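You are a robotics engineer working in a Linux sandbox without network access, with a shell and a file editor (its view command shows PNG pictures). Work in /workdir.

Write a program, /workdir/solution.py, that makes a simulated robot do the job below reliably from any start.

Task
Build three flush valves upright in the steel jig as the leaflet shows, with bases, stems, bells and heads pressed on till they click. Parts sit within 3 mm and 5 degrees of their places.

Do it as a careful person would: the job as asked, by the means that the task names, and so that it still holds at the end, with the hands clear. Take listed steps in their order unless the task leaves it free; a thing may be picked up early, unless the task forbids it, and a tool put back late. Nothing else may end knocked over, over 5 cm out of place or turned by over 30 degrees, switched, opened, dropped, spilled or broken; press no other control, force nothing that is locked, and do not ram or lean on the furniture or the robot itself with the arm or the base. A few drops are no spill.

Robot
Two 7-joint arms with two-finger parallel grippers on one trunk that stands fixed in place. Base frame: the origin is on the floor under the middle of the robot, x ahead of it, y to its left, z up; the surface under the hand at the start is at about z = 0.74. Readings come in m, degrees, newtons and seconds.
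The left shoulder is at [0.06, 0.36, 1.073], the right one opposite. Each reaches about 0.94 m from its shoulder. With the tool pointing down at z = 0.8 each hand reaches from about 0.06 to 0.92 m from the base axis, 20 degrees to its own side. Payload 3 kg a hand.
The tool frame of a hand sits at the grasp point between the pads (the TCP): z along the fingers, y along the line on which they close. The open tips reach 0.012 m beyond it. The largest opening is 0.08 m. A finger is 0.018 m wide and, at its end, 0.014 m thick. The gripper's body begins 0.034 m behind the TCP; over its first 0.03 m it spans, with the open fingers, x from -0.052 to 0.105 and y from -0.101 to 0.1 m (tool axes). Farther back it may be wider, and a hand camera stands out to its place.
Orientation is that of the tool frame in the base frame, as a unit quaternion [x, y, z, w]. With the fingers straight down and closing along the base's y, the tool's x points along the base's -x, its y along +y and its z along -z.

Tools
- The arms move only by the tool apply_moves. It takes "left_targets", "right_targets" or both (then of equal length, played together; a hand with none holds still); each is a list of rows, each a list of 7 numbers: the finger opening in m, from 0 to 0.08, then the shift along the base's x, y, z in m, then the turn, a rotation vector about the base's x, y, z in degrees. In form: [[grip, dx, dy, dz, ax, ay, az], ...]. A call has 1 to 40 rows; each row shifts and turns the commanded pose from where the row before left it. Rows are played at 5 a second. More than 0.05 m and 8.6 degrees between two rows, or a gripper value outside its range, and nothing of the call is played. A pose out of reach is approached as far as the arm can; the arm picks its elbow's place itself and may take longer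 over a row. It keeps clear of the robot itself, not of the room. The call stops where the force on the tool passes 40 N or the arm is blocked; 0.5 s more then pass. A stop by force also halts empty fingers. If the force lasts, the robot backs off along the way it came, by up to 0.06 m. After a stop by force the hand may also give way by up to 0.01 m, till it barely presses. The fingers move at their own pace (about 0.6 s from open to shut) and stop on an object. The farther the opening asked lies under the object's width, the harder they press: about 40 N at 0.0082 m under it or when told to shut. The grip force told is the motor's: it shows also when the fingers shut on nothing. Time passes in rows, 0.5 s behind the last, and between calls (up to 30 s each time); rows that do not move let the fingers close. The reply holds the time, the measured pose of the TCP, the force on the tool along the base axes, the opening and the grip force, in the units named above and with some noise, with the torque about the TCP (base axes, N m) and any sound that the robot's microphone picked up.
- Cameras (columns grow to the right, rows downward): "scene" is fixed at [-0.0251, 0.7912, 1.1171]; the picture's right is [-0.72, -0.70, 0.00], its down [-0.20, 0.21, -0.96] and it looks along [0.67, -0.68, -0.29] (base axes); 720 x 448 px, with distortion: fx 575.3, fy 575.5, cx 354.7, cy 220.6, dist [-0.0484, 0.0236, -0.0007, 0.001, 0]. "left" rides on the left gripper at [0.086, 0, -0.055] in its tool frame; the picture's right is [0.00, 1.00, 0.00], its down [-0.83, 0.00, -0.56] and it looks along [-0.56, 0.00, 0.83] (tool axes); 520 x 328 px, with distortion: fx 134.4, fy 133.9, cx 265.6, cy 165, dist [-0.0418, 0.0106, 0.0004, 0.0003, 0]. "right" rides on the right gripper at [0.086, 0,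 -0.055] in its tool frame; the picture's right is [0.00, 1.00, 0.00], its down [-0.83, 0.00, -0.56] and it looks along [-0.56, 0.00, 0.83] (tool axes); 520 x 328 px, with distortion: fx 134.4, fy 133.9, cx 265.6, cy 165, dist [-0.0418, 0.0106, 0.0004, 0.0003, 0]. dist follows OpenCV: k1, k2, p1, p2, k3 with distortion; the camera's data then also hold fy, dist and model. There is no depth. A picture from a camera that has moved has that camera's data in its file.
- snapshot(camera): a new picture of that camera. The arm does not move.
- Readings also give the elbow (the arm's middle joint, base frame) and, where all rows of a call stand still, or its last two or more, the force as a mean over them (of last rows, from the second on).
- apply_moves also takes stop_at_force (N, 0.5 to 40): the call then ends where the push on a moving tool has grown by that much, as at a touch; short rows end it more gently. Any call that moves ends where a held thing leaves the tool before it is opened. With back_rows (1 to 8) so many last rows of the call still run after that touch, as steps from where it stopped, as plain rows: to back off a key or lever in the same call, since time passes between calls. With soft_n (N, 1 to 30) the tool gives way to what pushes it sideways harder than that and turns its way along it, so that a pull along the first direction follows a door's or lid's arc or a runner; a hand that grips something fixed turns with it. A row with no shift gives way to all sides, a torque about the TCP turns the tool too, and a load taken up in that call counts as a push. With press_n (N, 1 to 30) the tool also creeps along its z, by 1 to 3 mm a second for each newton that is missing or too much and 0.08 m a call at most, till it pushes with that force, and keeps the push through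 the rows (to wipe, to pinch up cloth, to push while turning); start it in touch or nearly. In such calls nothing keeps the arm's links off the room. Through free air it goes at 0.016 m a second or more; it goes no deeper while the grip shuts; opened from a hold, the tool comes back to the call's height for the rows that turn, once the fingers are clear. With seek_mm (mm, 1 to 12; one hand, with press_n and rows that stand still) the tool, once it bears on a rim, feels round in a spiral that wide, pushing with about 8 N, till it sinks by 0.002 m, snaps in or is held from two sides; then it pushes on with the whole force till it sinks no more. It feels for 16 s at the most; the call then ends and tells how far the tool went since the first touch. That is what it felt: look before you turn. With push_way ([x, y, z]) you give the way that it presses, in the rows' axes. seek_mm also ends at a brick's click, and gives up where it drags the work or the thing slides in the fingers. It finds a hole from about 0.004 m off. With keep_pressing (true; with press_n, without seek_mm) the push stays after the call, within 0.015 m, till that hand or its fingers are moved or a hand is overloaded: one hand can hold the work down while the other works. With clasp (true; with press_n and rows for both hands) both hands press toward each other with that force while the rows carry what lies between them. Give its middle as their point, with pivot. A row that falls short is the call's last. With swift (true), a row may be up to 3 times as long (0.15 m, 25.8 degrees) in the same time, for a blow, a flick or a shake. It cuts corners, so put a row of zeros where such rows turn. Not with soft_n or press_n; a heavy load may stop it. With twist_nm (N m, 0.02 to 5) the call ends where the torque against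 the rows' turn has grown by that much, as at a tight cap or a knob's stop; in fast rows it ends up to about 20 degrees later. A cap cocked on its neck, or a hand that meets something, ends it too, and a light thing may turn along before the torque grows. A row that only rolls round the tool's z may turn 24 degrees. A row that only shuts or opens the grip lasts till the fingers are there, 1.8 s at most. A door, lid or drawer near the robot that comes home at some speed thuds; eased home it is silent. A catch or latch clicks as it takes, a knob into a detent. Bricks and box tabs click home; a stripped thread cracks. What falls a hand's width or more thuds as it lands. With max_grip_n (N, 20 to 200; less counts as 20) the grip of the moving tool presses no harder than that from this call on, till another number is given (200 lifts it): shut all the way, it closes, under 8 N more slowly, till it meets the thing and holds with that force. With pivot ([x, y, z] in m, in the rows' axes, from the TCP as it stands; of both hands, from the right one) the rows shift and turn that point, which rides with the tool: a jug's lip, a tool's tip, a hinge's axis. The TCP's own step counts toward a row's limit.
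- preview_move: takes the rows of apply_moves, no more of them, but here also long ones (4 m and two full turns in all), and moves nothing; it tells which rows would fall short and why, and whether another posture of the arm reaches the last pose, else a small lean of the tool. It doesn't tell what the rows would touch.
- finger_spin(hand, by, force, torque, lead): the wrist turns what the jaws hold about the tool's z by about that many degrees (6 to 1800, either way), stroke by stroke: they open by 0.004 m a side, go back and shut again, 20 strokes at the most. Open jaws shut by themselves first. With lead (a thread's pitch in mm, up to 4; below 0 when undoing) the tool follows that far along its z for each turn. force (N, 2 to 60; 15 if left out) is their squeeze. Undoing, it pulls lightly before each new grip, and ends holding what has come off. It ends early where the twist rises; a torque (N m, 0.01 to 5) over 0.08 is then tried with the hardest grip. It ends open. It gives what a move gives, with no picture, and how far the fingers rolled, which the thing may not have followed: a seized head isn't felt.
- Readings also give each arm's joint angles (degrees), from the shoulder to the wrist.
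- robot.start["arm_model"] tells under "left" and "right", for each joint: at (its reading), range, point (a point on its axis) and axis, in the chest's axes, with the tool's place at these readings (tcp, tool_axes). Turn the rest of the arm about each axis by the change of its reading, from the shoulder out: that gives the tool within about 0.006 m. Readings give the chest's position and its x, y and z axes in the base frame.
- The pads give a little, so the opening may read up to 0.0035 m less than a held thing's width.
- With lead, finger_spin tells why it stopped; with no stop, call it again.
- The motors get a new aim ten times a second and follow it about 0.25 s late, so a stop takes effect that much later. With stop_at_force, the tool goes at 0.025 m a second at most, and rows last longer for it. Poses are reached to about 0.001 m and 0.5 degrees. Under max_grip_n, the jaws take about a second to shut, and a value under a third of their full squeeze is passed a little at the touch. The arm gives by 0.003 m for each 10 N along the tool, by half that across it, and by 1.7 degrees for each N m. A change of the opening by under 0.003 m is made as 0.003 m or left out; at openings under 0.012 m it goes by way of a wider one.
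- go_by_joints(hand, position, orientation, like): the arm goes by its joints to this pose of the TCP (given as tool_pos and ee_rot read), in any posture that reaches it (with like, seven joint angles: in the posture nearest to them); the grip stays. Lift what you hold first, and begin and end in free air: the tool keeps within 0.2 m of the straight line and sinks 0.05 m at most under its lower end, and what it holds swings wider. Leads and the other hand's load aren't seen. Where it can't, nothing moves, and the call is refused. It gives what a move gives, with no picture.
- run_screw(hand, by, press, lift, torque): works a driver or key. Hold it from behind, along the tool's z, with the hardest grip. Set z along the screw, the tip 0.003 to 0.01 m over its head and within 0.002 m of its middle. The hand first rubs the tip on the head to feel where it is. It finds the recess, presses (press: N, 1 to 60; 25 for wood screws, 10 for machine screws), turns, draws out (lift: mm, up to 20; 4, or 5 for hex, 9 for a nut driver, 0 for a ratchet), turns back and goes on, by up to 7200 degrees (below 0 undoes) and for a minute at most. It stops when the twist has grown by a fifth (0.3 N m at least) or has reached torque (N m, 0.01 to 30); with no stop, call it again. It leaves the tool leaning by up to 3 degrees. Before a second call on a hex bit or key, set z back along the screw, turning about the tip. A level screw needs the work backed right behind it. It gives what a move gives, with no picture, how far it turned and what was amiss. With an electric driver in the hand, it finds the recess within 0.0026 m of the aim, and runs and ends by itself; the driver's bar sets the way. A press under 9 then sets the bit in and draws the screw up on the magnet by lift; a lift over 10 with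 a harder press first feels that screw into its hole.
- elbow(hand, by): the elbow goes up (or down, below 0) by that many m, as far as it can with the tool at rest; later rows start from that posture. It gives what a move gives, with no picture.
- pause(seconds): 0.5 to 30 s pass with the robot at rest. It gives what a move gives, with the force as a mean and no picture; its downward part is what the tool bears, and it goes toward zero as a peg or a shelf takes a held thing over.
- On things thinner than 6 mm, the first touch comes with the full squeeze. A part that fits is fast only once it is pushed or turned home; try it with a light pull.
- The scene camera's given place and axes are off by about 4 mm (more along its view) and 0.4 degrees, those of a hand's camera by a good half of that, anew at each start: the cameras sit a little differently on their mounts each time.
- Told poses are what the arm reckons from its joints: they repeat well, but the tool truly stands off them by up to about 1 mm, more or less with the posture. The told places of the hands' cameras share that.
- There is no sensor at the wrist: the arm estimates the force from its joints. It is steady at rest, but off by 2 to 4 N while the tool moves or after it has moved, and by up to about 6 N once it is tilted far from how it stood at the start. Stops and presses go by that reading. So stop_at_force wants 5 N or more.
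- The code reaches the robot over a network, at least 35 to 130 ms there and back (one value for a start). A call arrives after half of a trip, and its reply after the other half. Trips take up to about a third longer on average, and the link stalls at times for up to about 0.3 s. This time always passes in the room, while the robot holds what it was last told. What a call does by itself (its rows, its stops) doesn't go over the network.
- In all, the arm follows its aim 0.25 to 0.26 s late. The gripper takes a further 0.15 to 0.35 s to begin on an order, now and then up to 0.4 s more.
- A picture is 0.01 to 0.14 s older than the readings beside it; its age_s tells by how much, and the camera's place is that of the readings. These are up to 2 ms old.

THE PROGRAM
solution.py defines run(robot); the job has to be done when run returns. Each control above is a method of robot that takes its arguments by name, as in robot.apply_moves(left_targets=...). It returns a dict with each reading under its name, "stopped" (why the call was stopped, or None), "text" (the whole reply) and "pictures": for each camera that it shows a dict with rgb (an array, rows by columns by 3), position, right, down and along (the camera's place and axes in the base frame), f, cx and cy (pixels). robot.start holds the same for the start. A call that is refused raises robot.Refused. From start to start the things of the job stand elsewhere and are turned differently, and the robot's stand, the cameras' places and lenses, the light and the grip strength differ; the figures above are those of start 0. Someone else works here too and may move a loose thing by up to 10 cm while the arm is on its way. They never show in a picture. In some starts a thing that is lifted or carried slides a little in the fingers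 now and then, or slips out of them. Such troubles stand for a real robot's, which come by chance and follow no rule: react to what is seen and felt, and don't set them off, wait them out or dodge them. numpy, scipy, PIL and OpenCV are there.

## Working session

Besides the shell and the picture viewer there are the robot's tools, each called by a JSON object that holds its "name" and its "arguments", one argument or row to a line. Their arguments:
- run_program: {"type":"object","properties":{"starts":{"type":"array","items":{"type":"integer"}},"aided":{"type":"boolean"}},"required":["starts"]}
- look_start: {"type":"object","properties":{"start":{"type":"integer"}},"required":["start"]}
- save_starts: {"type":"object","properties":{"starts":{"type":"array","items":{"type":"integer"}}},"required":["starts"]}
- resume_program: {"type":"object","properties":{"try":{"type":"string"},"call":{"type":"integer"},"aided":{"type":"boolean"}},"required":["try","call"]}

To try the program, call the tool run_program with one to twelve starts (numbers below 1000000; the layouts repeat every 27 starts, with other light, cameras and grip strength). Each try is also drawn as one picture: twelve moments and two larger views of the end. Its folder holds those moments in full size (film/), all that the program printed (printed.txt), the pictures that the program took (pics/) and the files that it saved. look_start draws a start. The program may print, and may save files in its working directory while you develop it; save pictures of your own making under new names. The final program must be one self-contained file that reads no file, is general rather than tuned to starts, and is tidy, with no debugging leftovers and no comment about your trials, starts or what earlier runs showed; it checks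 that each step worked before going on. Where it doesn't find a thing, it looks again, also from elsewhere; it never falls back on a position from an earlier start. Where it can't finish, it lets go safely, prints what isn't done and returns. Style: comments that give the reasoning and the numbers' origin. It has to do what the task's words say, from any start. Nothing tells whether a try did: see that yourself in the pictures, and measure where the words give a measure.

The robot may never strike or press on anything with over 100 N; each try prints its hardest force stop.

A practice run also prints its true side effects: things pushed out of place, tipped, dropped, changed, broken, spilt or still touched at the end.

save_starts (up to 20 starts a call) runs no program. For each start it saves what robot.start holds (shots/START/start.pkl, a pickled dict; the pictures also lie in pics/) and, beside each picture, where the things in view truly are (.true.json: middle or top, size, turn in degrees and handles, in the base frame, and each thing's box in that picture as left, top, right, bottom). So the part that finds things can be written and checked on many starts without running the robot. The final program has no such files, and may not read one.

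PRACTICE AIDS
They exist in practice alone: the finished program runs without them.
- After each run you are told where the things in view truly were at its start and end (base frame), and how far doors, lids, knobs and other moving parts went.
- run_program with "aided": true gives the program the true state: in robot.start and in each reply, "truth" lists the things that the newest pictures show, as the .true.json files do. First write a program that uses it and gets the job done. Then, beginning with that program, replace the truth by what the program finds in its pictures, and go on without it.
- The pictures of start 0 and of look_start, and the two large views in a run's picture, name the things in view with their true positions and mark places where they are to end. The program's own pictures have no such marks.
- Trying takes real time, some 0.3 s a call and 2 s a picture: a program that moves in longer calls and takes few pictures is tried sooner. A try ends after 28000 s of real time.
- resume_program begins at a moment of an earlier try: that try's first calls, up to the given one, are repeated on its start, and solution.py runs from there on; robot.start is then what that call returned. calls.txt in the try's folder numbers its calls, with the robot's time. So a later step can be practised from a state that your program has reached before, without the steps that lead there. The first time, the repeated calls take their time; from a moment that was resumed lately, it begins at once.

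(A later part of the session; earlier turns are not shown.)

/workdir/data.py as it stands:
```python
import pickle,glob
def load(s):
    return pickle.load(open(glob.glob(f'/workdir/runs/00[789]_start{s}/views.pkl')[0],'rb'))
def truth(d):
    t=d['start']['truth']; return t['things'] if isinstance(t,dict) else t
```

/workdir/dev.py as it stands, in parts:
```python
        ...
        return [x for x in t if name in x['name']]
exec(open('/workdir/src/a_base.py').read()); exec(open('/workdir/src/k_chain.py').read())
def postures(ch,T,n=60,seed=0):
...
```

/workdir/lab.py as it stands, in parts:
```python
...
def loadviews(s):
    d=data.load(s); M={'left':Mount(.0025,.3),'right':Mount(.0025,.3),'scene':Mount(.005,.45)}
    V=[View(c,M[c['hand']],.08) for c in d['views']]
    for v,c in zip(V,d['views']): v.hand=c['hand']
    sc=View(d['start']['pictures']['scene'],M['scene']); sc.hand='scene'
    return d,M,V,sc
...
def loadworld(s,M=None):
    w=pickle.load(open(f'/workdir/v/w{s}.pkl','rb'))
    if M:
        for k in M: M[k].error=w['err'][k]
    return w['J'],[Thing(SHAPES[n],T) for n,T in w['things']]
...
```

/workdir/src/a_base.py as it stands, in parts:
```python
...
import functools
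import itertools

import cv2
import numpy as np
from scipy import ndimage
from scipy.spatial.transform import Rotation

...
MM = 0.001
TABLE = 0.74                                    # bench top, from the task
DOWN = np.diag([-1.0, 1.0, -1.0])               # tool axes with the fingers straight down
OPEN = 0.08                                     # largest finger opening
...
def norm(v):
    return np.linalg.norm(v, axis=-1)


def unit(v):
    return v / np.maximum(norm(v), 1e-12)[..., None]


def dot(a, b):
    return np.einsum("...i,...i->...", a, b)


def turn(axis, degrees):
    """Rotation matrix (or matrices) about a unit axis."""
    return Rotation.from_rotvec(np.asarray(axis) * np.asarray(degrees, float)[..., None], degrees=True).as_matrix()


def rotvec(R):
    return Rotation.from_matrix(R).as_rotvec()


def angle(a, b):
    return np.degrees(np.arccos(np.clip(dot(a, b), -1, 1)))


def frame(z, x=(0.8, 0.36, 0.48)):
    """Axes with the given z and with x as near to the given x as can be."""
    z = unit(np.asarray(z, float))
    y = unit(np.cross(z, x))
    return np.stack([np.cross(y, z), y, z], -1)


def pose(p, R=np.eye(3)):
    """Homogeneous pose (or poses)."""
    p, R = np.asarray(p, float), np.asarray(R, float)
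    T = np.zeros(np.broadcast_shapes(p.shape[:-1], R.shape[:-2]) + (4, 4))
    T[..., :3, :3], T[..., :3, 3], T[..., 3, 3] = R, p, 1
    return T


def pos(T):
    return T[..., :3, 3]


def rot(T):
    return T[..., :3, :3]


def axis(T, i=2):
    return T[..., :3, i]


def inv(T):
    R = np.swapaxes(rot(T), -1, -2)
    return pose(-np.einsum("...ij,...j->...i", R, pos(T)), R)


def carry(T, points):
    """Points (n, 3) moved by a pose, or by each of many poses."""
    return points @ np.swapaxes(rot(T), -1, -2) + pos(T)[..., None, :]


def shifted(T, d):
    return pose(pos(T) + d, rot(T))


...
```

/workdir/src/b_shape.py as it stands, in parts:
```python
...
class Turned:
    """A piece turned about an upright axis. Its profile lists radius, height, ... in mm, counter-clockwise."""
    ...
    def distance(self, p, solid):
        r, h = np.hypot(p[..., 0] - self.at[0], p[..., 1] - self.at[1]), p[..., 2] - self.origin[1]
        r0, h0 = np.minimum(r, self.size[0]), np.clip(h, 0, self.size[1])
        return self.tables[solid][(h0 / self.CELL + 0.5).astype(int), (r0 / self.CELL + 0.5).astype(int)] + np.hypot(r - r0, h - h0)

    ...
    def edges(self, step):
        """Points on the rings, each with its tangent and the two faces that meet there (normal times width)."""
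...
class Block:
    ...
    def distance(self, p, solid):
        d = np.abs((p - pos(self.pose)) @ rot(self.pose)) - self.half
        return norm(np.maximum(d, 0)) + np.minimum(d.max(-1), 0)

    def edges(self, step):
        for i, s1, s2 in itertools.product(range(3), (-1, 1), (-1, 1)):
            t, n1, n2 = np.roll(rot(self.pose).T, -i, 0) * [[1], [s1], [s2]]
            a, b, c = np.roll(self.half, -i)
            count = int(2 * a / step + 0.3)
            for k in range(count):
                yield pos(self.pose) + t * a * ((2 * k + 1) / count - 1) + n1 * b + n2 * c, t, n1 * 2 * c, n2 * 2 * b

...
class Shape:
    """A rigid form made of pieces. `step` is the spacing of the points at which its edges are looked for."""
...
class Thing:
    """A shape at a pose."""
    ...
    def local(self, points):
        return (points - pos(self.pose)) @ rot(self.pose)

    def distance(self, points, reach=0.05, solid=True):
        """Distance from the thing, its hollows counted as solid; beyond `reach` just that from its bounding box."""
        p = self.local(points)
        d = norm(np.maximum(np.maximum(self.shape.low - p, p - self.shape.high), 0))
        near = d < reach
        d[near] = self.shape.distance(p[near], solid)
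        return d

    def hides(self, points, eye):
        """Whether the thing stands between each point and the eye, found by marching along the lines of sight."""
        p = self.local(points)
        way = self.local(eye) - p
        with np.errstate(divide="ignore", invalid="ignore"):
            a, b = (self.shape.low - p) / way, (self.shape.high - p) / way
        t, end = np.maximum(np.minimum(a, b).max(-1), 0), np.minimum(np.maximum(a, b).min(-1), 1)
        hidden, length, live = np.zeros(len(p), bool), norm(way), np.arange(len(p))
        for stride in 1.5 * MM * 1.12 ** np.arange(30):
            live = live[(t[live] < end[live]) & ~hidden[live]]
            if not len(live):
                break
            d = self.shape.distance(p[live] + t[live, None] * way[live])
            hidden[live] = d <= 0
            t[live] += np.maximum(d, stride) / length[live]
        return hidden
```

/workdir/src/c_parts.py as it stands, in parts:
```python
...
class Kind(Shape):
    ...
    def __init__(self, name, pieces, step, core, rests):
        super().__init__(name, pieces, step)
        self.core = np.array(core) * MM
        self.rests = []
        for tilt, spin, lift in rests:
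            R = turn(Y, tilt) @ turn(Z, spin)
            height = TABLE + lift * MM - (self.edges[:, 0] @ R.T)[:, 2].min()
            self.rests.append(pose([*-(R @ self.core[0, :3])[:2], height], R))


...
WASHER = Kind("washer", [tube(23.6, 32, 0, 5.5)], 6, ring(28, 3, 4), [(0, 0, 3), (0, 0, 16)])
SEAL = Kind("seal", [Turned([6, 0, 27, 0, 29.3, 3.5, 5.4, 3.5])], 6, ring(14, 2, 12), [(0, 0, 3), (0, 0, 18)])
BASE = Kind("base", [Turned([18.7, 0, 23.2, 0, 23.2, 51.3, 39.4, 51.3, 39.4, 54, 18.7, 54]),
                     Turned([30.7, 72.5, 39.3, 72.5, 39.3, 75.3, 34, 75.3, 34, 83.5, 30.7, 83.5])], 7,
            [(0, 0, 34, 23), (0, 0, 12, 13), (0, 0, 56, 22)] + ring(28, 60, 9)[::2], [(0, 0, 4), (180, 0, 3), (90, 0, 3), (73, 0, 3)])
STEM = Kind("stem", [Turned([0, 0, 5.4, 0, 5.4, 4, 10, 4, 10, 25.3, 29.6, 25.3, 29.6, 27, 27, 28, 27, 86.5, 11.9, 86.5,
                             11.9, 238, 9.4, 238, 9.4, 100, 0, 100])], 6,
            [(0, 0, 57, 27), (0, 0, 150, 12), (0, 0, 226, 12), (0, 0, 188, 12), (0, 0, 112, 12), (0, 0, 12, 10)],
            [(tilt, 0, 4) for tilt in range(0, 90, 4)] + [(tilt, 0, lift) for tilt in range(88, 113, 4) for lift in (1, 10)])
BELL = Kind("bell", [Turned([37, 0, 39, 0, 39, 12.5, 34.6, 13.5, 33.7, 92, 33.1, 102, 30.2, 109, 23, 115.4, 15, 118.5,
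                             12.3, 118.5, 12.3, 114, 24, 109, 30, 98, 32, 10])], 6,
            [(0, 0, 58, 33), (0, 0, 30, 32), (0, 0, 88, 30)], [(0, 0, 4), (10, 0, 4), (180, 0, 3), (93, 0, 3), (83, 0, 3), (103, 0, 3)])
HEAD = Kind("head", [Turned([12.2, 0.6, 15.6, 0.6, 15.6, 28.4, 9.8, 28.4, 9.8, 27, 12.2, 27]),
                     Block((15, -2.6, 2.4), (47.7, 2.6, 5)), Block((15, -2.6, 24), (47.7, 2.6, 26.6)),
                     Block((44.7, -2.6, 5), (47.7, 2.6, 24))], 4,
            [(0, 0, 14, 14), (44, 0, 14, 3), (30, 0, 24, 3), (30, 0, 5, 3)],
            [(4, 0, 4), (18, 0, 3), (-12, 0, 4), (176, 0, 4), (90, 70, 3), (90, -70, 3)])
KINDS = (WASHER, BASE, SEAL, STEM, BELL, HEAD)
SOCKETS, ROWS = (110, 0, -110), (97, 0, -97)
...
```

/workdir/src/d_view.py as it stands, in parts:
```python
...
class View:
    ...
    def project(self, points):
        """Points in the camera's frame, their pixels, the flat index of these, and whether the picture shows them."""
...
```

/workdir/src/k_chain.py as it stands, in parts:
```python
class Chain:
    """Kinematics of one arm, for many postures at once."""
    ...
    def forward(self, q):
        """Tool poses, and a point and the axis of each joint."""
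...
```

```bash
cd /workdir
cat > t7.py <<'E'
from lab import *
st=pickle.load(open('shots/0/start.pkl','rb'))
for h in ('left','right'):
    m=st['arm_model'][h]; print(m['range']); ch=Chain(m,np.array(st['chest position']))
    T,P,A=ch.forward(np.radians([st[h+'_joint angles']])); print(np.round(P[0],3).tolist(),pos(T)); print(np.round(A[0],2).tolist())
print([np.round(pickle.load(open(f'shots/{s}/start.pkl','rb'))['chest position'],3).tolist() for s in range(0,30,3)],st['chest axes'])
print([np.round(pickle.load(open(f'shots/{s}/start.pkl','rb'))['pictures']['scene']['position'],1).tolist() for s in range(0,30,2)])
# cloth extent from orange hull
for s in (0,20,22):
    d,M,V,sc=loadviews(s); J,K=loadworld(s,M); g=np.array(list(itertools.product(np.arange(-.17,.17,.01),np.arange(-.14,.14,.01),np.arange(.06,.22,.01)))); P=carry(K[4].pose,g)
    ok=np.zeros(len(P))
    for v in [V[i] for i in (0,4,5,6,7,8,9,10,11,12)]:
        q,px,ix,sh=v.project(P); ok+=sh&(v.hue.ravel()[ix]<.3)
    g=g[ok<2]
    for z in (.06,.08,.1,.12,.14,.16):
        k=g[abs(g[:,2]-z)<.002]
        if len(k): print(s,z,k.min(0)[:2],k.max(0)[:2],end='; ')
    print()
E
python t7.py
```

```text
[[-164.0, 164.0], [-99.0, 99.0], [-164.0, 164.0], [6.0, 174.0], [-164.0, 164.0], [-33.0, 179.0], [-209.0, 119.0]]
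[[0.06, 0.36, 1.073], [0.06, 0.36, 1.073], [0.024, 0.371, 1.387], [0.1, 0.34, 1.397], [0.445, 0.198, 1.273], [0.445, 0.198, 1.273], [0.526, 0.164, 1.166]] [[0.5259 0.1643 1.0656]]
[[0.0, 0.0, -1.0], [0.31, 0.95, 0.0], [0.11, -0.04, -0.99], [0.38, 0.92, 0.01], [-0.8, 0.33, 0.51], [0.38, 0.93, -0.0], [0.0, 0.0, 1.0]]
[[-164.0, 164.0], [-99.0, 99.0], [-164.0, 164.0], [6.0, 174.0], [-164.0, 164.0], [-33.0, 179.0], [-209.0, 119.0]]
[[0.06, -0.36, 1.073], [0.06, -0.36, 1.073], [-0.052, -0.36, 1.368], [0.025, -0.353, 1.398], [0.388, -0.329, 1.252], [0.388, -0.329, 1.252], [0.476, -0.324, 1.145]] [[ 0.4765 -0.3237  1.0447]]
[[0.0, 0.0, 1.0], [-0.0, 1.0, 0.0], [-0.36, -0.0, 0.93], [-0.08, 1.0, -0.03], [0.83, 0.05, -0.56], [-0.06, 1.0, 0.0], [0.0, 0.0, -1.0]]
[[-0.0, -0.0, 1.073], [-0.0, -0.0, 1.073], [-0.0, 0.0, 1.073], [0.0, -0.0, 1.073], [-0.0, 0.0, 1.073], [0.0, 0.0, 1.073], [0.0, -0.0, 1.073], [-0.0, -0.0, 1.073], [-0.0, -0.0, 1.073], [-0.0, -0.0, 1.073]] [[1.0, 0.0004, 0.0], [-0.0004, 1.0, 0.0], [0.0, 0.0, 1.0]]
[[-0.0, 0.8, 1.1], [0.2, -1.1, 1.3], [-0.1, -0.0, 1.5], [0.2, 0.9, 1.1], [0.2, -1.1, 1.1], [0.1, -0.9, 1.2], [0.3, 1.3, 1.3], [0.1, 0.7, 1.3], [0.0, 1.1, 1.4], [0.1, -0.9, 1.2], [-0.1, 0.9, 1.5], [0.1, 1.2, 1.3], [0.2, 0.7, 1.2], [0.3, -0.9, 1.1], [0.2, -1.1, 1.1]]
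0 0.06 [-0.12 -0.14] [0.09 0.11]; 0 0.08 [-0.11 -0.14] [0.07 0.1 ]; 0 0.1 [-0.11 -0.1 ] [0.06 0.09]; 0 0.12 [-0.1  -0.07] [0.04 0.08]; 0 0.14 [-0.1  -0.04] [0.02 0.08]; 0 0.16 [-0.17 -0.14] [-0.01  0.07]; 
20 0.06 [-0.12 -0.14] [0.09 0.1 ]; 20 0.08 [-0.11 -0.13] [0.07 0.1 ]; 20 0.1 [-0.11 -0.1 ] [0.06 0.09]; 20 0.12 [-0.1  -0.07] [0.04 0.09]; 20 0.14 [-0.1  -0.04] [0.02 0.08]; 20 0.16 [-0.17 -0.14] [-0.01  0.07]; 
22 0.06 [-0.12 -0.14] [0.09 0.1 ]; 22 0.08 [-0.11 -0.13] [0.07 0.1 ]; 22 0.1 [-0.11 -0.1 ] [0.06 0.09]; 22 0.12 [-0.11 -0.07] [0.04 0.08]; 22 0.14 [-0.17 -0.14] [0.02 0.08]; 22 0.16 [-0.17 -0.14] [-0.02  0.07]; 
```

```bash
cd /workdir && git init -q 2>/dev/null; python - <<'E'
s=open('src/a_base.py').read()
s=s.replace("from scipy.spatial.transform","from scipy.spatial import cKDTree\nfrom scipy.spatial.transform").replace("import itertools\n","import itertools\nfrom types import SimpleNamespace\n")
open('src/a_base.py','w').write(s)
s=open('src/c_parts.py').read()
s=s.replace("""        self.rests = []
""","""        spine = np.linspace([0, 0, 0], [0, 0, self.high[2]], int(self.high[2] / 0.012) + 2)
        self.skin = np.vstack([np.column_stack([spine, -self.distance(spine, True)]), np.pad(self.edges[::3, 0], ((0, 0), (0, 1)))])
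        self.rests = []
""")
s+='''CLOTH = Shape("cloth", [Turned([0, 0, 115, 0, 115, 95, 75, 170, 0, 170], (-15, -15))], 50)     # heaped in the tray
BODY = Shape("robot", [Turned([0, 0, 150, 0, 150, 800, 0, 800])]
             + [Turned([0, 0, 80, 0, 80, 400, 0, 400], (60, y)) for y in (-360, 360)], 50)    # trunk and shoulders, from the bench up
'''
open('src/c_parts.py','w').write(s)
s=open('src/b_shape.py').read()
a=s.index('        p = self.local(points)\n        d = norm(np.maximum'); b=s.index('    def hides')
s=s[:a]+'''        p = self.local(points)
        outside = np.maximum(np.abs(p - self.shape.middle) - (self.shape.high - self.shape.middle), 0)
        d = np.sqrt(dot(outside, outside))
        near = d < reach
        d[near] = self.shape.distance(p[near], solid)
        return d

'''+s[b:]
open('src/b_shape.py','w').write(s)
E
rm src/k_chain.py.bak 2>/dev/null
cat > src/g_grasp.py <<'E'
# ---------------------------------------------------------------- the hand and its grasps

def balls(xs, ys, zs, radius):
    return [(*centre, radius) for centre in itertools.product(xs, ys, zs)]


# The gripper without its fingers as balls (x, y, z, radius in mm, tool axes): palm, sides, camera, its strut, wrist.
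PALM = np.array(balls((-11, 11), np.linspace(-93, 93, 15), [-44], 8) + balls([0], np.linspace(-79, 79, 9), [-60], 22)
                + balls([0], np.linspace(-76, 76, 7), [-86], 27) + balls((-13, 13), (-95, 95), (-60, -80, -100), 9)
                + balls([-36], [0], (-61, -73), 18) + [(94, 0, -68, 20), (75, 0, -82, 13), (57, 0, -91, 12), (40, 0, -97, 12)]
                + [(0, -95, -120, 16), (0, 58, -133, 34)] + balls([0], [0], (-130, -165, -200), 48)) * MM
FINGER = np.array(balls((-4.5, 4.5), (4.5, 9.5), (7.5, -3), 4.5) + [(0, 13, -15, 10), (0, 15, -28, 12)]) * MM
PALM_GAP = 3 * MM                               # kept between the gripper's body and anything else


def hand_balls(gap):
    """The whole gripper at an opening, or at each of many."""
    finger = FINGER + np.multiply.outer(gap, [0, 0.5, 0, 0])[..., None, :]
    palm = np.broadcast_to(PALM + [0, 0, 0, PALM_GAP], np.shape(gap) + PALM.shape)
    return np.concatenate([palm, finger, finger * [1, -1, 1, 1]], -2)


def moved(T, spheres):
    """Balls carried by poses."""
    centres = carry(T, spheres[..., :3])
    return np.concatenate([centres, np.broadcast_to(spheres[..., 3:], centres.shape[:-1] + (1,))], -1)


def grasp(width, height, pitch, cost, short=0, spin=0, x=0):
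    """The tool in a part's frame. Pitch 0 comes from the top; above 0 the camera is on the side of the foot.

    The TCP stays `short` mm before the point (x, 0, height), so that the palm clears a thick part."""
    R = turn(Z, spin) @ turn(Y, -pitch) @ DOWN
    return pose((np.array([x, 0, height]) - short * R[:, 2]) * MM, R), width * MM, cost


def both(*pitches):
    return sorted({sign * pitch for pitch in pitches for sign in (-1, 1)})


def grasp_table(kind, grasps):
    """Those of the grasps that keep the palm off the part itself."""
    T, width, cost = map(np.array, zip(*grasps))
    palm = moved(T, PALM)
    free = (kind.distance(palm[..., :3], True) - palm[..., 3]).min(1) > 2 * MM
    return SimpleNamespace(pose=T[free], width=width[free], cost=cost[free], opening=np.minimum(width[free] + 0.018, OPEN))


GRASPS = {kind: grasp_table(kind, grasps) for kind, grasps in {
    # Flat parts are pinched by the rim with the very tips, so that they can be let go close above their seats.
    WASHER: [grasp(64, 13, 0, 0)] + [grasp(64, 0.5, p, 1.5, 12) for p in both(25)],
    SEAL: [grasp(58, 10.5, 0, 0), grasp(58, 12.7, 0, 1)] + [grasp(58, -1.5, p, 1.5, 12) for p in both(25)],
    # A base is held by its top ring, the fingers against the flange; by its tail only to lay it over.
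    BASE: [grasp(67, 87.8, 0, 0)] + [grasp(67, 85, p, 2, 4) for p in both(90)] + [grasp(67, 85, p, 2.5, 7) for p in both(78)]
          + [grasp(46, 22, p, 4) for p in both(120, 140, 160)],
    STEM: [grasp(24, 214, 0, 0.2)]
          + [grasp(24, h, p, 0.3 + abs(h - 115) / 130 + short / 12, short) for h in range(102, 230, 18) for short in (1, 6)
             for p in both(30, 45, 60, 75, 90, 105, 120, 135)]
          + [grasp(54, h, p, 0.3, 2) for h in (44, 58, 72) for p in both(45, 60, 75, 90, 105, 120, 135)],
    BELL: [grasp(67, 94, p, abs(p) / 100) for p in both(0, 20, 40)]
          + [grasp(67, h, p, abs(h - 75) / 100, 6) for h in (45, 60, 75, 88) for p in both(60, 67, 75, 82, 90, 105, 120)],
    # A head is held by its sleeve beside the loop; one that lies on its side, across sleeve and loop.
    HEAD: [grasp(31, 17, p, abs(p) / 60 + abs(s) / 60, 0, s + flip) for p in both(0, 20, 40) for s in both(0, 30) for flip in (0, 180)]
          + [grasp(63, 14.5, p, 2, 4, s, 16) for p in both(60, 75, 90, 110, 135) for s in (-90, 90)],
}.items()}


class World:
    """Everything that a hand must keep clear of."""

    def __init__(self):
        self.things, self.arms, self.floor, self.wall = [Thing(BODY, pose(TABLE * Z))], [], TABLE, np.inf

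    def without(self, *things):
        other = copy.copy(self)
        other.things = [thing for thing in self.things if thing not in things]
        return other

    def including(self, *things):
        other = copy.copy(self)
        other.things = self.things + list(things)
        return other

    def clearance(self, spheres, own=None):
        """Least distance of each set of balls (..., n, 4) from the bench, the wall, the things and the other arm."""
        points, radii = spheres[..., :3].reshape(-1, 3), spheres[..., 3].ravel()
        d = np.minimum(points[:, 2] - self.floor, self.wall - points[:, 0])
        squares = dot(points, points)
        bodies = [(t.middle, t.shape.radius, t) for t in self.things] + [(*arm.bounds(), arm) for arm in self.arms if arm is not own]
        for middle, radius, body in bodies:
            near = np.flatnonzero(squares - points @ (2 * middle) + middle @ middle < (radius + radii + 0.04) ** 2)
            if len(near):
                d[near] = np.minimum(d[near], body.distance(points[near], radii[near] + 0.04))
        return np.minimum((d - radii).reshape(spheres.shape[:-1]).min(-1), 0.04)
E
cat > src/k_chain.py <<'E'
# ---------------------------------------------------------------- kinematics

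class Chain:
    """Kinematics of one arm, for many postures at once."""

    def __init__(self, model, chest):
        self.zero = np.radians(model["at"])
        self.low, self.high = np.radians(model["range"]).T
        self.low[3] = np.radians(27)                # here the arm is stretched; the elbow must not pass over
        self.points = np.array(model["point"]) + chest
        self.axes = unit(np.array(model["axis"]))
        self.tool = pose(np.array(model["tcp"]) + chest, Rotation.from_matrix(np.array(model["tool_axes"]).T).as_matrix())
        self.skew = np.cross(np.eye(3), self.axes[:, None])

        # A stock of ordinary postures over the bench, to start solutions from.
        q = np.random.default_rng(0).uniform(*np.radians([[-100, -70, -100, 32, -145, -15, 0], [100, 85, 100, 160, 145, 160, 0]]), (150000, 7))
        T, points, _ = self.forward(q)
        keep = (pos(T)[:, 0] > 0.2) & (np.abs(pos(T)[:, 2] - 1) < 0.32) & (axis(T)[:, 2] < 0.3) & (points[:, 3:5, 2].min(1) > 0.84)
        self.stock, self.stock_poses, self.index = q[keep], T[keep], cKDTree(self.features(T[keep]))

    @staticmethod
    def features(T):
        return np.hstack([pos(T) - 0.2 * axis(T), 0.2 * axis(T)])

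    def forward(self, q):
        """Tool poses, and a point and the axis of each joint."""
        R, t = np.tile(np.eye(3), (len(q), 1, 1)), np.zeros((len(q), 3))
        points, axes = [], []
        for p, a, K, d in zip(self.points, self.axes, self.skew, (q - self.zero).T):
            points.append(R @ p + t)
            axes.append(R @ a)
            R = R @ (np.eye(3) + np.sin(d)[:, None, None] * K + (1 - np.cos(d))[:, None, None] * (K @ K))
            t = points[-1] - R @ p
        return pose(t, R) @ self.tool, np.stack(points, 1), np.stack(axes, 1)

    def links(self, q):
        """Balls along the forearm and the wrist."""
        T, points, axes = self.forward(q)
        elbow, wrist, side = points[:, 3], points[:, 4], 0.07 * axes[:, 5]
        centres = [elbow + f * (wrist - elbow) for f in (0, 0.25, 0.5, 0.75, 1)] + [wrist + side, wrist - side, pos(T) - 0.22 * axis(T)]
        radii = np.broadcast_to([[0.09], [0.075], [0.075], [0.08], [0.07], [0.06], [0.06], [0.06]], (len(q), 8, 1))
        return np.concatenate([np.stack(centres, 1), radii], 2)

    def strain(self, q):
        """Cost of postures: joints near their limits, and a twisted arm."""
        margins = np.degrees(np.minimum(q - self.low, self.high - q))
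        return 3 * np.exp(-margins / [12, 12, 12, 7, 12, 12, 12]).sum(-1) + 0.12 * np.abs(q[..., [0, 2, 4]]).sum(-1)

    def solve(self, T, q, rounds=5, centre=0.0):
        """Damped least squares from the postures q. `centre` spends the spare joint on keeping off the limits."""
        q, room = np.array(q), np.radians([9, 9, 9, 4, 9, 9, 9])
        for i in range(rounds + 1):
            now, points, axes = self.forward(q)
            error = np.hstack([pos(T) - pos(now), 0.3 * rotvec(rot(T) @ np.swapaxes(rot(now), 1, 2))])
            if i == rounds:
                return q, norm(error) < 0.001
            J = np.concatenate([np.cross(axes, pos(now)[:, None] - points), 0.3 * axes], 2)
            free = np.where((q <= self.low + room) | (q >= self.high - room), 0.1, 1.0)
            pull = centre * (i < rounds - 4) * (np.exp(3 * (self.low - q)) - np.exp(3 * (q - self.high)))
            A = np.swapaxes(J, 1, 2) @ (J * free[..., None]) + 1e-4 * np.eye(6)
            miss = error - np.einsum("nji,nj->ni", J, pull)
            step = free * np.einsum("nji,ni->nj", J, np.linalg.solve(A, miss[..., None])[..., 0]) + pull
            step *= np.minimum(1, 0.5 / np.maximum(np.abs(step).max(1), 1e-9))[:, None]
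            q = np.clip(q + step, self.low + room, self.high - room)

    def postures(self, T, tries=4):
        """A few postures for each pose, and which of them reach it."""
        k = self.index.query(self.features(T), tries)[1].ravel()
        T, q, near = np.repeat(T, tries, 0), self.stock[k], self.stock_poses[k]
        roll = np.arctan2(dot(axis(T, 0), axis(near, 1)), dot(axis(T, 0), axis(near, 0))) * np.sign(self.axes[6] @ axis(self.tool))
        middle = (self.low[6] + self.high[6]) / 2
        q[:, 6] = (roll - middle + np.pi) % (2 * np.pi) + middle - np.pi
        q, reached = self.solve(T, q, 10, 0.3)
        return q.reshape(-1, tries, 7), reached.reshape(-1, tries)

    def follow(self, paths, q):
        """The postures that rows along the paths (n, steps) lead to, and how far along each the arm gets."""
        track, reached = [], []
        for T in np.swapaxes(paths, 0, 1):
            q, ok = self.solve(T, q, 3)
            track.append(q)
            reached.append(ok)
        return np.stack(track, 1), np.logical_and.accumulate(np.stack(reached, 1), 1)
E
cat > src/l_plan.py <<'E'
# ---------------------------------------------------------------- planning

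FREE_AIR = 0.025                                # clearance for the fast moves by joints
SPINS = turn(Z, np.arange(0, 360, 10))


def tightness(clearance):
    return 2 * np.clip(1 - clearance / 0.014, 0, 1) ** 2


def best_postures(arm, world, T, tries=4):
    """The easiest collision-free posture for each pose, and its cost; infinite where there is none."""
    q, reached = arm.postures(T, tries)
    cost = np.full(reached.shape, np.inf)
    free = world.clearance(arm.links(q[reached]), arm)
    cost[reached] = np.where(free > 0.008, arm.strain(q[reached]) + tightness(free / 2), np.inf)
    return q[np.arange(len(T)), cost.argmin(1)], cost.min(1)


def holds(arm, world, kind, place):
    """All ways for the open hand to stand around a part at a place: grasp number, tool pose, posture and cost."""
    table = GRASPS[kind]
    spins = pose(np.zeros(3), SPINS if kind.round else SPINS[:1])
    number = np.repeat(np.arange(len(table.pose)), len(spins))
    T = (place @ spins @ table.pose[:, None]).reshape(-1, 4, 4)
    keep = (axis(T)[:, 2] < 0.1) & (norm(pos(T) - 0.21 * axis(T) - arm.points[0]) < 0.81) & (moved(T, PALM[-12:])[..., 2].min(1) > TABLE + 0.015)
    number, T = number[keep], T[keep]
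    hand = moved(T, hand_balls(table.opening)[number])
    palm, fingers = world.clearance(hand[:, :len(PALM)], arm), world.clearance(hand[:, len(PALM):], arm)
    keep = (palm > 0) & (fingers > 0.2 * MM)
    number, T, cost = number[keep], T[keep], (tightness(palm) + 0.5 * tightness(2 * fingers))[keep]
    q, strain = best_postures(arm, world, T) if len(T) else (np.zeros((0, 7)), np.zeros(0))
    keep = strain < np.inf
    return SimpleNamespace(number=number[keep], pose=T[keep], q=q[keep], cost=(cost + strain)[keep])


def way_out(arm, world, T, q, gap, leads, load=None, snug=False):
    """The cheapest way from a tool pose into free air: along one of the leads, then straight up.

    `load` are the balls of a held part, which may not get deeper into anything than it starts, unless it is `snug` in a seat."""
    best = None
    for rank, lead in enumerate(leads):
        corners = np.cumsum([np.zeros(3), *lead, 0.3 * Z], 0)
        shifts = np.vstack([np.zeros(3)] + [np.linspace(a, b, int(norm(b - a) / 0.013) + 2)[1:] for a, b in zip(corners, corners[1:])])
        path = shifted(T, shifts)
        hand = world.clearance(moved(path, hand_balls(gap)), arm)
        part = hand if load is None else world.clearance(moved(path, load), arm)
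        sound = (hand > min(hand[0], MM) - 0.7 * MM) & (snug | (part > min(part[0], 0) - 2.5 * MM))
        free = np.where(np.logical_and.accumulate(sound) & (shifts[:, 2] >= corners[-2, 2]) & (norm(shifts) >= norm(corners[-2])), np.minimum(hand, part), -1)
        end = np.argmax(np.minimum(free, FREE_AIR + 3 * MM))
        if free[end] < 0.012:
            continue
        track, reached = (a[0] for a in arm.follow(path[None, :end + 1], q[None]))
        links = world.clearance(arm.links(track), arm)
        end = np.argmax(np.where(reached & np.logical_and.accumulate(links > 0.005), np.minimum(np.minimum(free[:end + 1], links), FREE_AIR), -1))
        if not reached[end] or min(free[end], links[end]) < 0.012:
            continue
        cost = 0.4 * rank + 0.5 * tightness(hand[min(3, end):end + 1].min()) + tightness(free[end] / 2) + arm.strain(track[:end + 1]).max() - arm.strain(q)
        if best is None or cost < best.cost:
            turning = [shifted(T, c) for c in corners[:-1] if norm(c - shifts[end]) > 1e-6]
            best = SimpleNamespace(poses=turning + [path[end]], q=track[end], cost=cost)
        if best.cost < 0.4 * (rank + 1):
            break
    return best


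def empty_leads(T):
    """Open fingers slide off a part along their own length, or slanting upward."""
    slant = unit(Z - dot(Z, axis(T, 1)) * axis(T, 1))
    return [[-0.06 * axis(T)], [0.06 * unit(slant - axis(T))], [0.06 * slant], [-0.11 * axis(T)]]


def loaded_leads(T, place):
    """A part is lifted straight up; one that lies under or against something is first drawn out."""
    level = unit(axis(place) * [1, 1, 0])
    if norm(axis(place)[:2]) < 0.15:
        return [[0.02 * Z]]
    across = np.cross(Z, level)
    return [[0.02 * Z], [0.05 * unit(Z - axis(T))]] + [[0.008 * Z, length * way] for length in (0.06, 0.13) for way in (-level, level, across, -across)]


def route(arm, world, start, goal, load):
    """Postures from start to goal with free joint moves between them, staying low; None if there are none."""
    def free(q):
        return np.minimum(world.clearance(moved(arm.forward(q)[0], load), arm), world.clearance(arm.links(q), arm))

    need = min(FREE_AIR, free(np.array([start, goal])).min() - 2 * MM)

    def passable(a, b):
        return free(np.linspace(a, b, int(np.abs(b - a).max() / 0.03) + 2)).min() >= need

    def raised(q, heights):
        path = shifted(arm.forward(q[None])[0][0], np.outer(np.arange(1, 15) * 0.025, Z))
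        track, reached = (a[0] for a in arm.follow(path[None], q[None]))
        return [(0, q)] + [(i, track[i - 1]) for i in heights if reached[i - 1]]

    if passable(start, goal):
        return [goal]
    ups, downs = ([(i, p) for i, p in raised(q, (2, 4, 7, 10, 14)) if not i or passable(q, p)] for q in (start, goal))
    middle = (start + goal) / 2
    hubs = [(0, None)] + [(2 + i + k, q) for k, share in ((0, 0), (2, 0.4), (4, 0.8))
                          for i, q in raised(middle + share * (arm.home - middle) * [0, 1, 0, 1, 0, 0, 0], (4, 8, 14))]
    known = functools.cache(lambda a, b: passable(np.array(a), np.array(b)))
    for (_, up), (_, hub), (_, down) in sorted(itertools.product(ups, hubs, downs), key=lambda c: sum(x[0] for x in c)):
        stops = [tuple(q) for q in (up, hub, down) if q is not None]
        if all(known(a, b) for a, b in zip(stops, stops[1:])):
            return [np.array(q) for q in dict.fromkeys([tuple(start), *stops, tuple(goal)])][1:]
    return None


def plan_move(arm, world, part, goal, picks, places, limit=np.inf):
    """The best way for this arm to take the part to the goal with one grasp, or None. `world` is without the part."""
    table, after = GRASPS[part.shape], world.including(Thing(part.shape, goal))
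    options = sorted((table.cost[n] + picks.cost[i] + places.cost[k] + 0.15 * np.abs(picks.q[i] - places.q[k]).max(), n, i, k)
                     for n in np.intersect1d(picks.number, places.number)
                     for i in cheapest(picks, n) for k in cheapest(places, n))

    @functools.cache
    def ends(taking, i):
        side, place, around = (picks, part.pose, world.including(part)) if taking else (places, goal, after)
        n, T, q = side.number[i], side.pose[i], side.q[i]
        empty = way_out(arm, around, T, q, table.opening[n], empty_leads(T))
        load = moved(inv(T) @ place, part.shape.skin)
        loaded = empty and way_out(arm, world, T, q, table.width[n], loaded_leads(T, place) if taking else [[0.02 * Z]], load, not taking)
        return loaded and SimpleNamespace(pose=T, q=q, empty=empty, loaded=loaded, cost=empty.cost + loaded.cost)

    best = None
    for cost, n, i, k in options:
        if cost > limit - 0.3 or ends.cache_info().currsize > 80:
            break
        pick = ends(True, i)
        place = pick and ends(False, k)
        if place and cost + pick.cost + place.cost < limit:
            load = np.vstack([hand_balls(table.width[n]), moved(inv(pick.pose) @ part.pose, part.shape.skin)])
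            if route(arm, world, pick.loaded.q, place.loaded.q, load):
                limit = cost + pick.cost + place.cost
                best = SimpleNamespace(arm=arm, part=part, goal=goal, pick=pick, place=place, cost=limit, width=table.width[n], opening=table.opening[n], n=n)
    return best


def cheapest(side, number, count=4):
    which = np.flatnonzero(side.number == number)
    return which[np.argsort(side.cost[which])[:count]]
E
cat > t12.py <<'E'
from lab import *
st=pickle.load(open('shots/0/start.pkl','rb'))
class A(Chain):
    def bounds(s): return np.array([0,5.,0]),.1
arms={}
for h in ('left','right'):
    t=time.time(); arms[h]=A(st['arm_model'][h],np.array(st['chest position'])); arms[h].side=h; arms[h].home=np.radians([0,-20,0,120,0,50,0])
SEAT={WASHER:58,BASE:15.5,SEAL:69.5,STEM:69,BELL:91,HEAD:279.5}; LIFT={WASHER:7,SEAL:36}
def desc(p):
    T=GRASPS[p.part.shape].pose[p.n]; return '%s%.1f(h%d,%d)'%(p.arm.side[0],p.cost,T[2,3]*1e3,-np.sign(T[2,0]+1e-9)*angle(-Z,axis(T)))
if __name__=='__main__':
  for s in map(int,sys.argv[1:]):
    J,K=loadworld(s); w=World(); w.things+=K+[Thing(CLOTH,K[4].pose)]; w.wall=J[0]+.46; print('==',s,np.round(J[:2],2),end=' ')
    for kind in KINDS:
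        loose=[k for k in K if k.shape is kind]; t0=time.time(); print('|',kind.name,end=' ')
        for y in (SOCKETS[::-1] if kind in (WASHER,BASE,SEAL) else SOCKETS):
            seat=K[0].pose@pose(np.array([0,y,SEAT[kind]])*MM,turn(Z,-90)); goal=shifted(seat,LIFT.get(kind,0)*MM*Z); best=None
            for arm in arms.values():
                places=None
                for part in loose:
                    ww=w.without(part); picks=holds(arm,ww,kind,part.pose)
                    if not len(picks.cost): continue
                    places=places or holds(arm,w.without(*loose),kind,goal)
                    best=plan_move(arm,ww,part,goal,picks,places,best.cost if best else np.inf) or best
            print(desc(best) if best else 'NONE',end=' ')
            part=best.part if best else loose[0]; loose.remove(part); part.pose=seat
        print('%ds'%(time.time()-t0),end=' ',flush=True)
    print()
E
export OMP_NUM_THREADS=1 OPENBLAS_NUM_THREADS=1; time (python t12.py 0 > v/o1 2>&1 & python t12.py 23 > v/o2 2>&1; wait); cat v/o1 v/o2
```

```text
== 0 [0.59 0.01] | washer l0.5(h13,0) l0.6(h13,0) l0.7(h13,0) 0s | base l0.4(h87,0) l0.2(h87,0) l0.3(h87,0) 0s | seal l0.5(h10,0) l0.3(h10,0) l0.8(h10,0) 0s | stem r0.8(h214,0) r3.0(h102,-89) NONE 7s | bell r1.0(h75,-82) r1.8(h89,-75) r0.5(h76,-75) 2s | head l0.6(h17,0) r0.9(h17,0) r0.7(h17,0) 0s 
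== 23 [ 0.74 -0.04] | washer r0.7(h13,0) l1.0(h13,0) l0.5(h13,0) 0s | base l4.1(h86,-78) l0.7(h87,0) l0.3(h87,0) 0s | seal l2.2(h9,24) l0.7(h10,0) l0.5(h10,0) 0s | stem r1.1(h120,59) NONE NONE 1s | bell r0.9(h75,-89) r2.2(h89,-75) r0.7(h76,-75) 1s | head l1.0(h17,0) r0.9(h17,0) r0.6(h17,0) 0s 
real	0m14.053s
user	0m19.195s
sys	0m0.415s
```

```bash
cd /workdir && export OMP_NUM_THREADS=1 OPENBLAS_NUM_THREADS=1; time (python t12.py $(seq 1 13) > v/o1 2>&1 & python t12.py $(seq 14 26) > v/o2 2>&1; wait); cat v/o1 v/o2 | sed -E 's/[lr][01]\.[0-9]\(h(13|87|10|17),0\)/./g; s/ [0-9]+s//g; s/washer/w/; s/base/b/; s/seal/s/; s/\(h/(/g'
```

```text
== 1 [ 0.59 -0.04] | w . . . | b . . . | s . . . | stem r0.7(214,0) r1.1(120,-89) r2.4(44,75) | bell l0.7(75,-82) r1.7(88,-89) r0.6(75,-82) | head . r1.0(17,-20) . 
== 2 [ 0.54 -0.09] | w . . . | b . . . | s . . . | stem r0.9(214,0) r1.2(102,-89) r1.7(72,-75) | bell r0.9(76,-75) r2.1(89,-75) r0.5(76,-75) | head . r1.3(17,-20) . 
== 3 [ 0.59 -0.09] | w . . . | b . . . | s . . . | stem r1.1(58,75) r1.6(138,89) r1.7(72,75) | bell l0.7(75,-82) r1.8(88,-89) r0.6(76,-75) | head . . r2.1(17,-19) 
== 4 [ 0.54 -0.09] | w . . . | b . . . | s . . . | stem r0.8(214,0) r1.9(102,89) r2.7(192,-89) | bell l1.0(75,82) r2.0(60,-89) r0.7(76,-75) | head . r1.1(17,-20) . 
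== 5 [0.69 0.01] | w . . . | b . . . | s . . . | stem r0.9(120,59) r1.6(102,-89) r3.8(102,89) | bell l0.9(76,75) r1.9(75,-89) r0.6(76,-75) | head l1.9(17,20) . . 
== 6 [0.69 0.01] | w . . . | b . . . | s . . . | stem r1.1(138,59) r0.9(214,0) r3.8(102,-89) | bell r0.8(75,-82) r2.3(75,-89) r0.5(76,-75) | head . . . 
== 7 [ 0.69 -0.04] | w . . . | b l3.7(86,-78) . . | s l2.1(9,24) . . | stem r1.4(214,0) r1.4(120,-75) r1.5(58,-75) | bell l0.6(75,-82) r1.9(88,-89) r0.7(75,-89) | head . . . 
== 8 [ 0.54 -0.04] | w . . . | b . . . | s . . . | stem r0.9(214,0) r1.1(120,75) r1.7(58,75) | bell r0.9(76,-75) r1.7(75,-82) r1.0(75,89) | head . . r1.4(17,-20) 
== 9 [ 0.64 -0.14] | w . . . | b l3.7(86,-78) . . | s . . . | stem r0.7(214,0) r3.0(58,-75) NONE | bell r0.7(75,-82) r2.6(89,-75) r0.6(76,-75) | head . . . 
== 10 [0.64 0.01] | w . . . | b . . . | s . . . | stem r1.0(214,0) r1.6(72,75) r1.9(120,75) | bell r0.9(75,-82) r2.1(88,-89) r0.5(75,-82) | head . . . 
== 11 [0.54 0.01] | w . . . | b . . . | s . . . | stem r0.6(214,0) r3.5(174,-89) r1.4(102,75) | bell l1.0(75,82) r1.7(75,-89) r0.6(89,-75) | head . . r2.7(17,-39) 
== 12 [0.64 0.01] | w . . . | b . . . | s . . . | stem r1.0(214,0) r1.7(156,59) r1.7(156,-89) | bell l0.7(75,-82) r1.7(88,-89) r0.6(76,75) | head . . . 
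== 13 [0.69 0.01] | w . . . | b . . . | s . . . | stem r1.1(138,59) r1.4(138,-89) NONE | bell r1.3(89,-75) l2.1(88,-89) r0.6(76,75) | head . . . 
== 14 [ 0.64 -0.09] | w . . . | b r4.0(86,-78) . . | s . . . | stem r1.1(214,0) r1.0(72,-75) r2.5(156,89) | bell l0.7(76,75) r1.9(88,-89) r0.6(76,-75) | head . r1.6(17,-20) r2.3(17,-20) 
== 15 [0.74 0.06] | w . . . | b . . . | s . . . | stem r1.4(120,59) r3.4(103,-75) NONE | bell r1.1(75,-89) r2.1(88,-82) r0.7(75,-82) | head . r1.8(17,20) . 
== 16 [ 0.54 -0.04] | w . . . | b . . . | s . . . | stem r0.9(214,0) r1.3(102,-89) r1.5(120,-89) | bell r1.1(76,-75) r1.9(88,-82) r0.4(75,-82) | head . . r1.8(17,-39) 
== 17 [ 0.74 -0.14] | w . . . | b r4.1(86,-78) l3.6(86,-78) . | s r2.1(9,-24) l2.1(9,24) . | stem r1.1(214,0) r0.9(214,0) NONE | bell r0.8(75,-82) r2.9(88,-89) r0.6(76,-75) | head . . r0.8(17,-20) 
== 18 [0.69 0.01] | w . . . | b . . . | s . . . | stem r1.1(138,59) r3.6(72,89) r2.1(103,75) | bell r1.1(76,-75) r2.6(75,-89) r0.5(76,-75) | head . . r2.6(17,0) 
== 19 [0.69 0.06] | w . . . | b . . . | s . . . | stem r1.5(58,-75) r1.6(138,-89) r2.4(102,-89) | bell r0.8(75,-82) r2.3(88,-89) r0.6(76,-75) | head . . . 
== 20 [ 0.59 -0.14] | w . . . | b . . . | s . . . | stem r0.7(214,0) NONE r2.7(72,89) | bell l0.8(75,-89) r2.5(89,-75) r0.6(76,75) | head . . . 
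== 21 [ 0.59 -0.09] | w . . . | b . . . | s . . . | stem r0.8(214,0) r0.6(214,0) r0.8(72,75) | bell l0.9(75,82) r1.9(75,-89) r0.6(76,75) | head r1.0(17,-20) . r2.2(17,-39) 
== 22 [0.64 0.06] | w . . . | b . . . | s . . . | stem l1.2(120,59) r1.1(214,0) r1.7(72,-75) | bell r0.9(76,-75) l2.1(88,-82) r0.5(76,-75) | head . . . 
== 23 [ 0.74 -0.04] | w . . . | b l4.1(86,-78) . . | s l2.2(9,24) . . | stem r1.1(120,59) NONE NONE | bell r0.9(75,-89) r2.2(89,-75) r0.7(76,-75) | head . . . 
== 24 [ 0.69 -0.09] | w . . . | b l3.9(86,-78) . . | s . . . | stem r1.1(214,0) r1.9(174,89) NONE | bell r0.7(75,-82) r2.3(89,-75) r0.6(76,-75) | head . . . 
== 25 [0.64 0.01] | w . . . | b . . . | s . . . | stem r1.0(214,0) r1.2(214,0) r1.0(72,-75) | bell l0.7(76,75) r1.6(75,-89) r0.5(76,-75) | head . r1.1(17,-20) . 
== 26 [0.69 0.01] | w . . . | b . . l4.4(86,-78) | s . . . | stem r1.1(138,59) r3.2(72,-89) NONE | bell l1.0(75,89) r2.3(89,-75) r0.6(76,-75) | head . . . 
real	2m37.720s
user	4m51.364s
sys	0m0.717s
```

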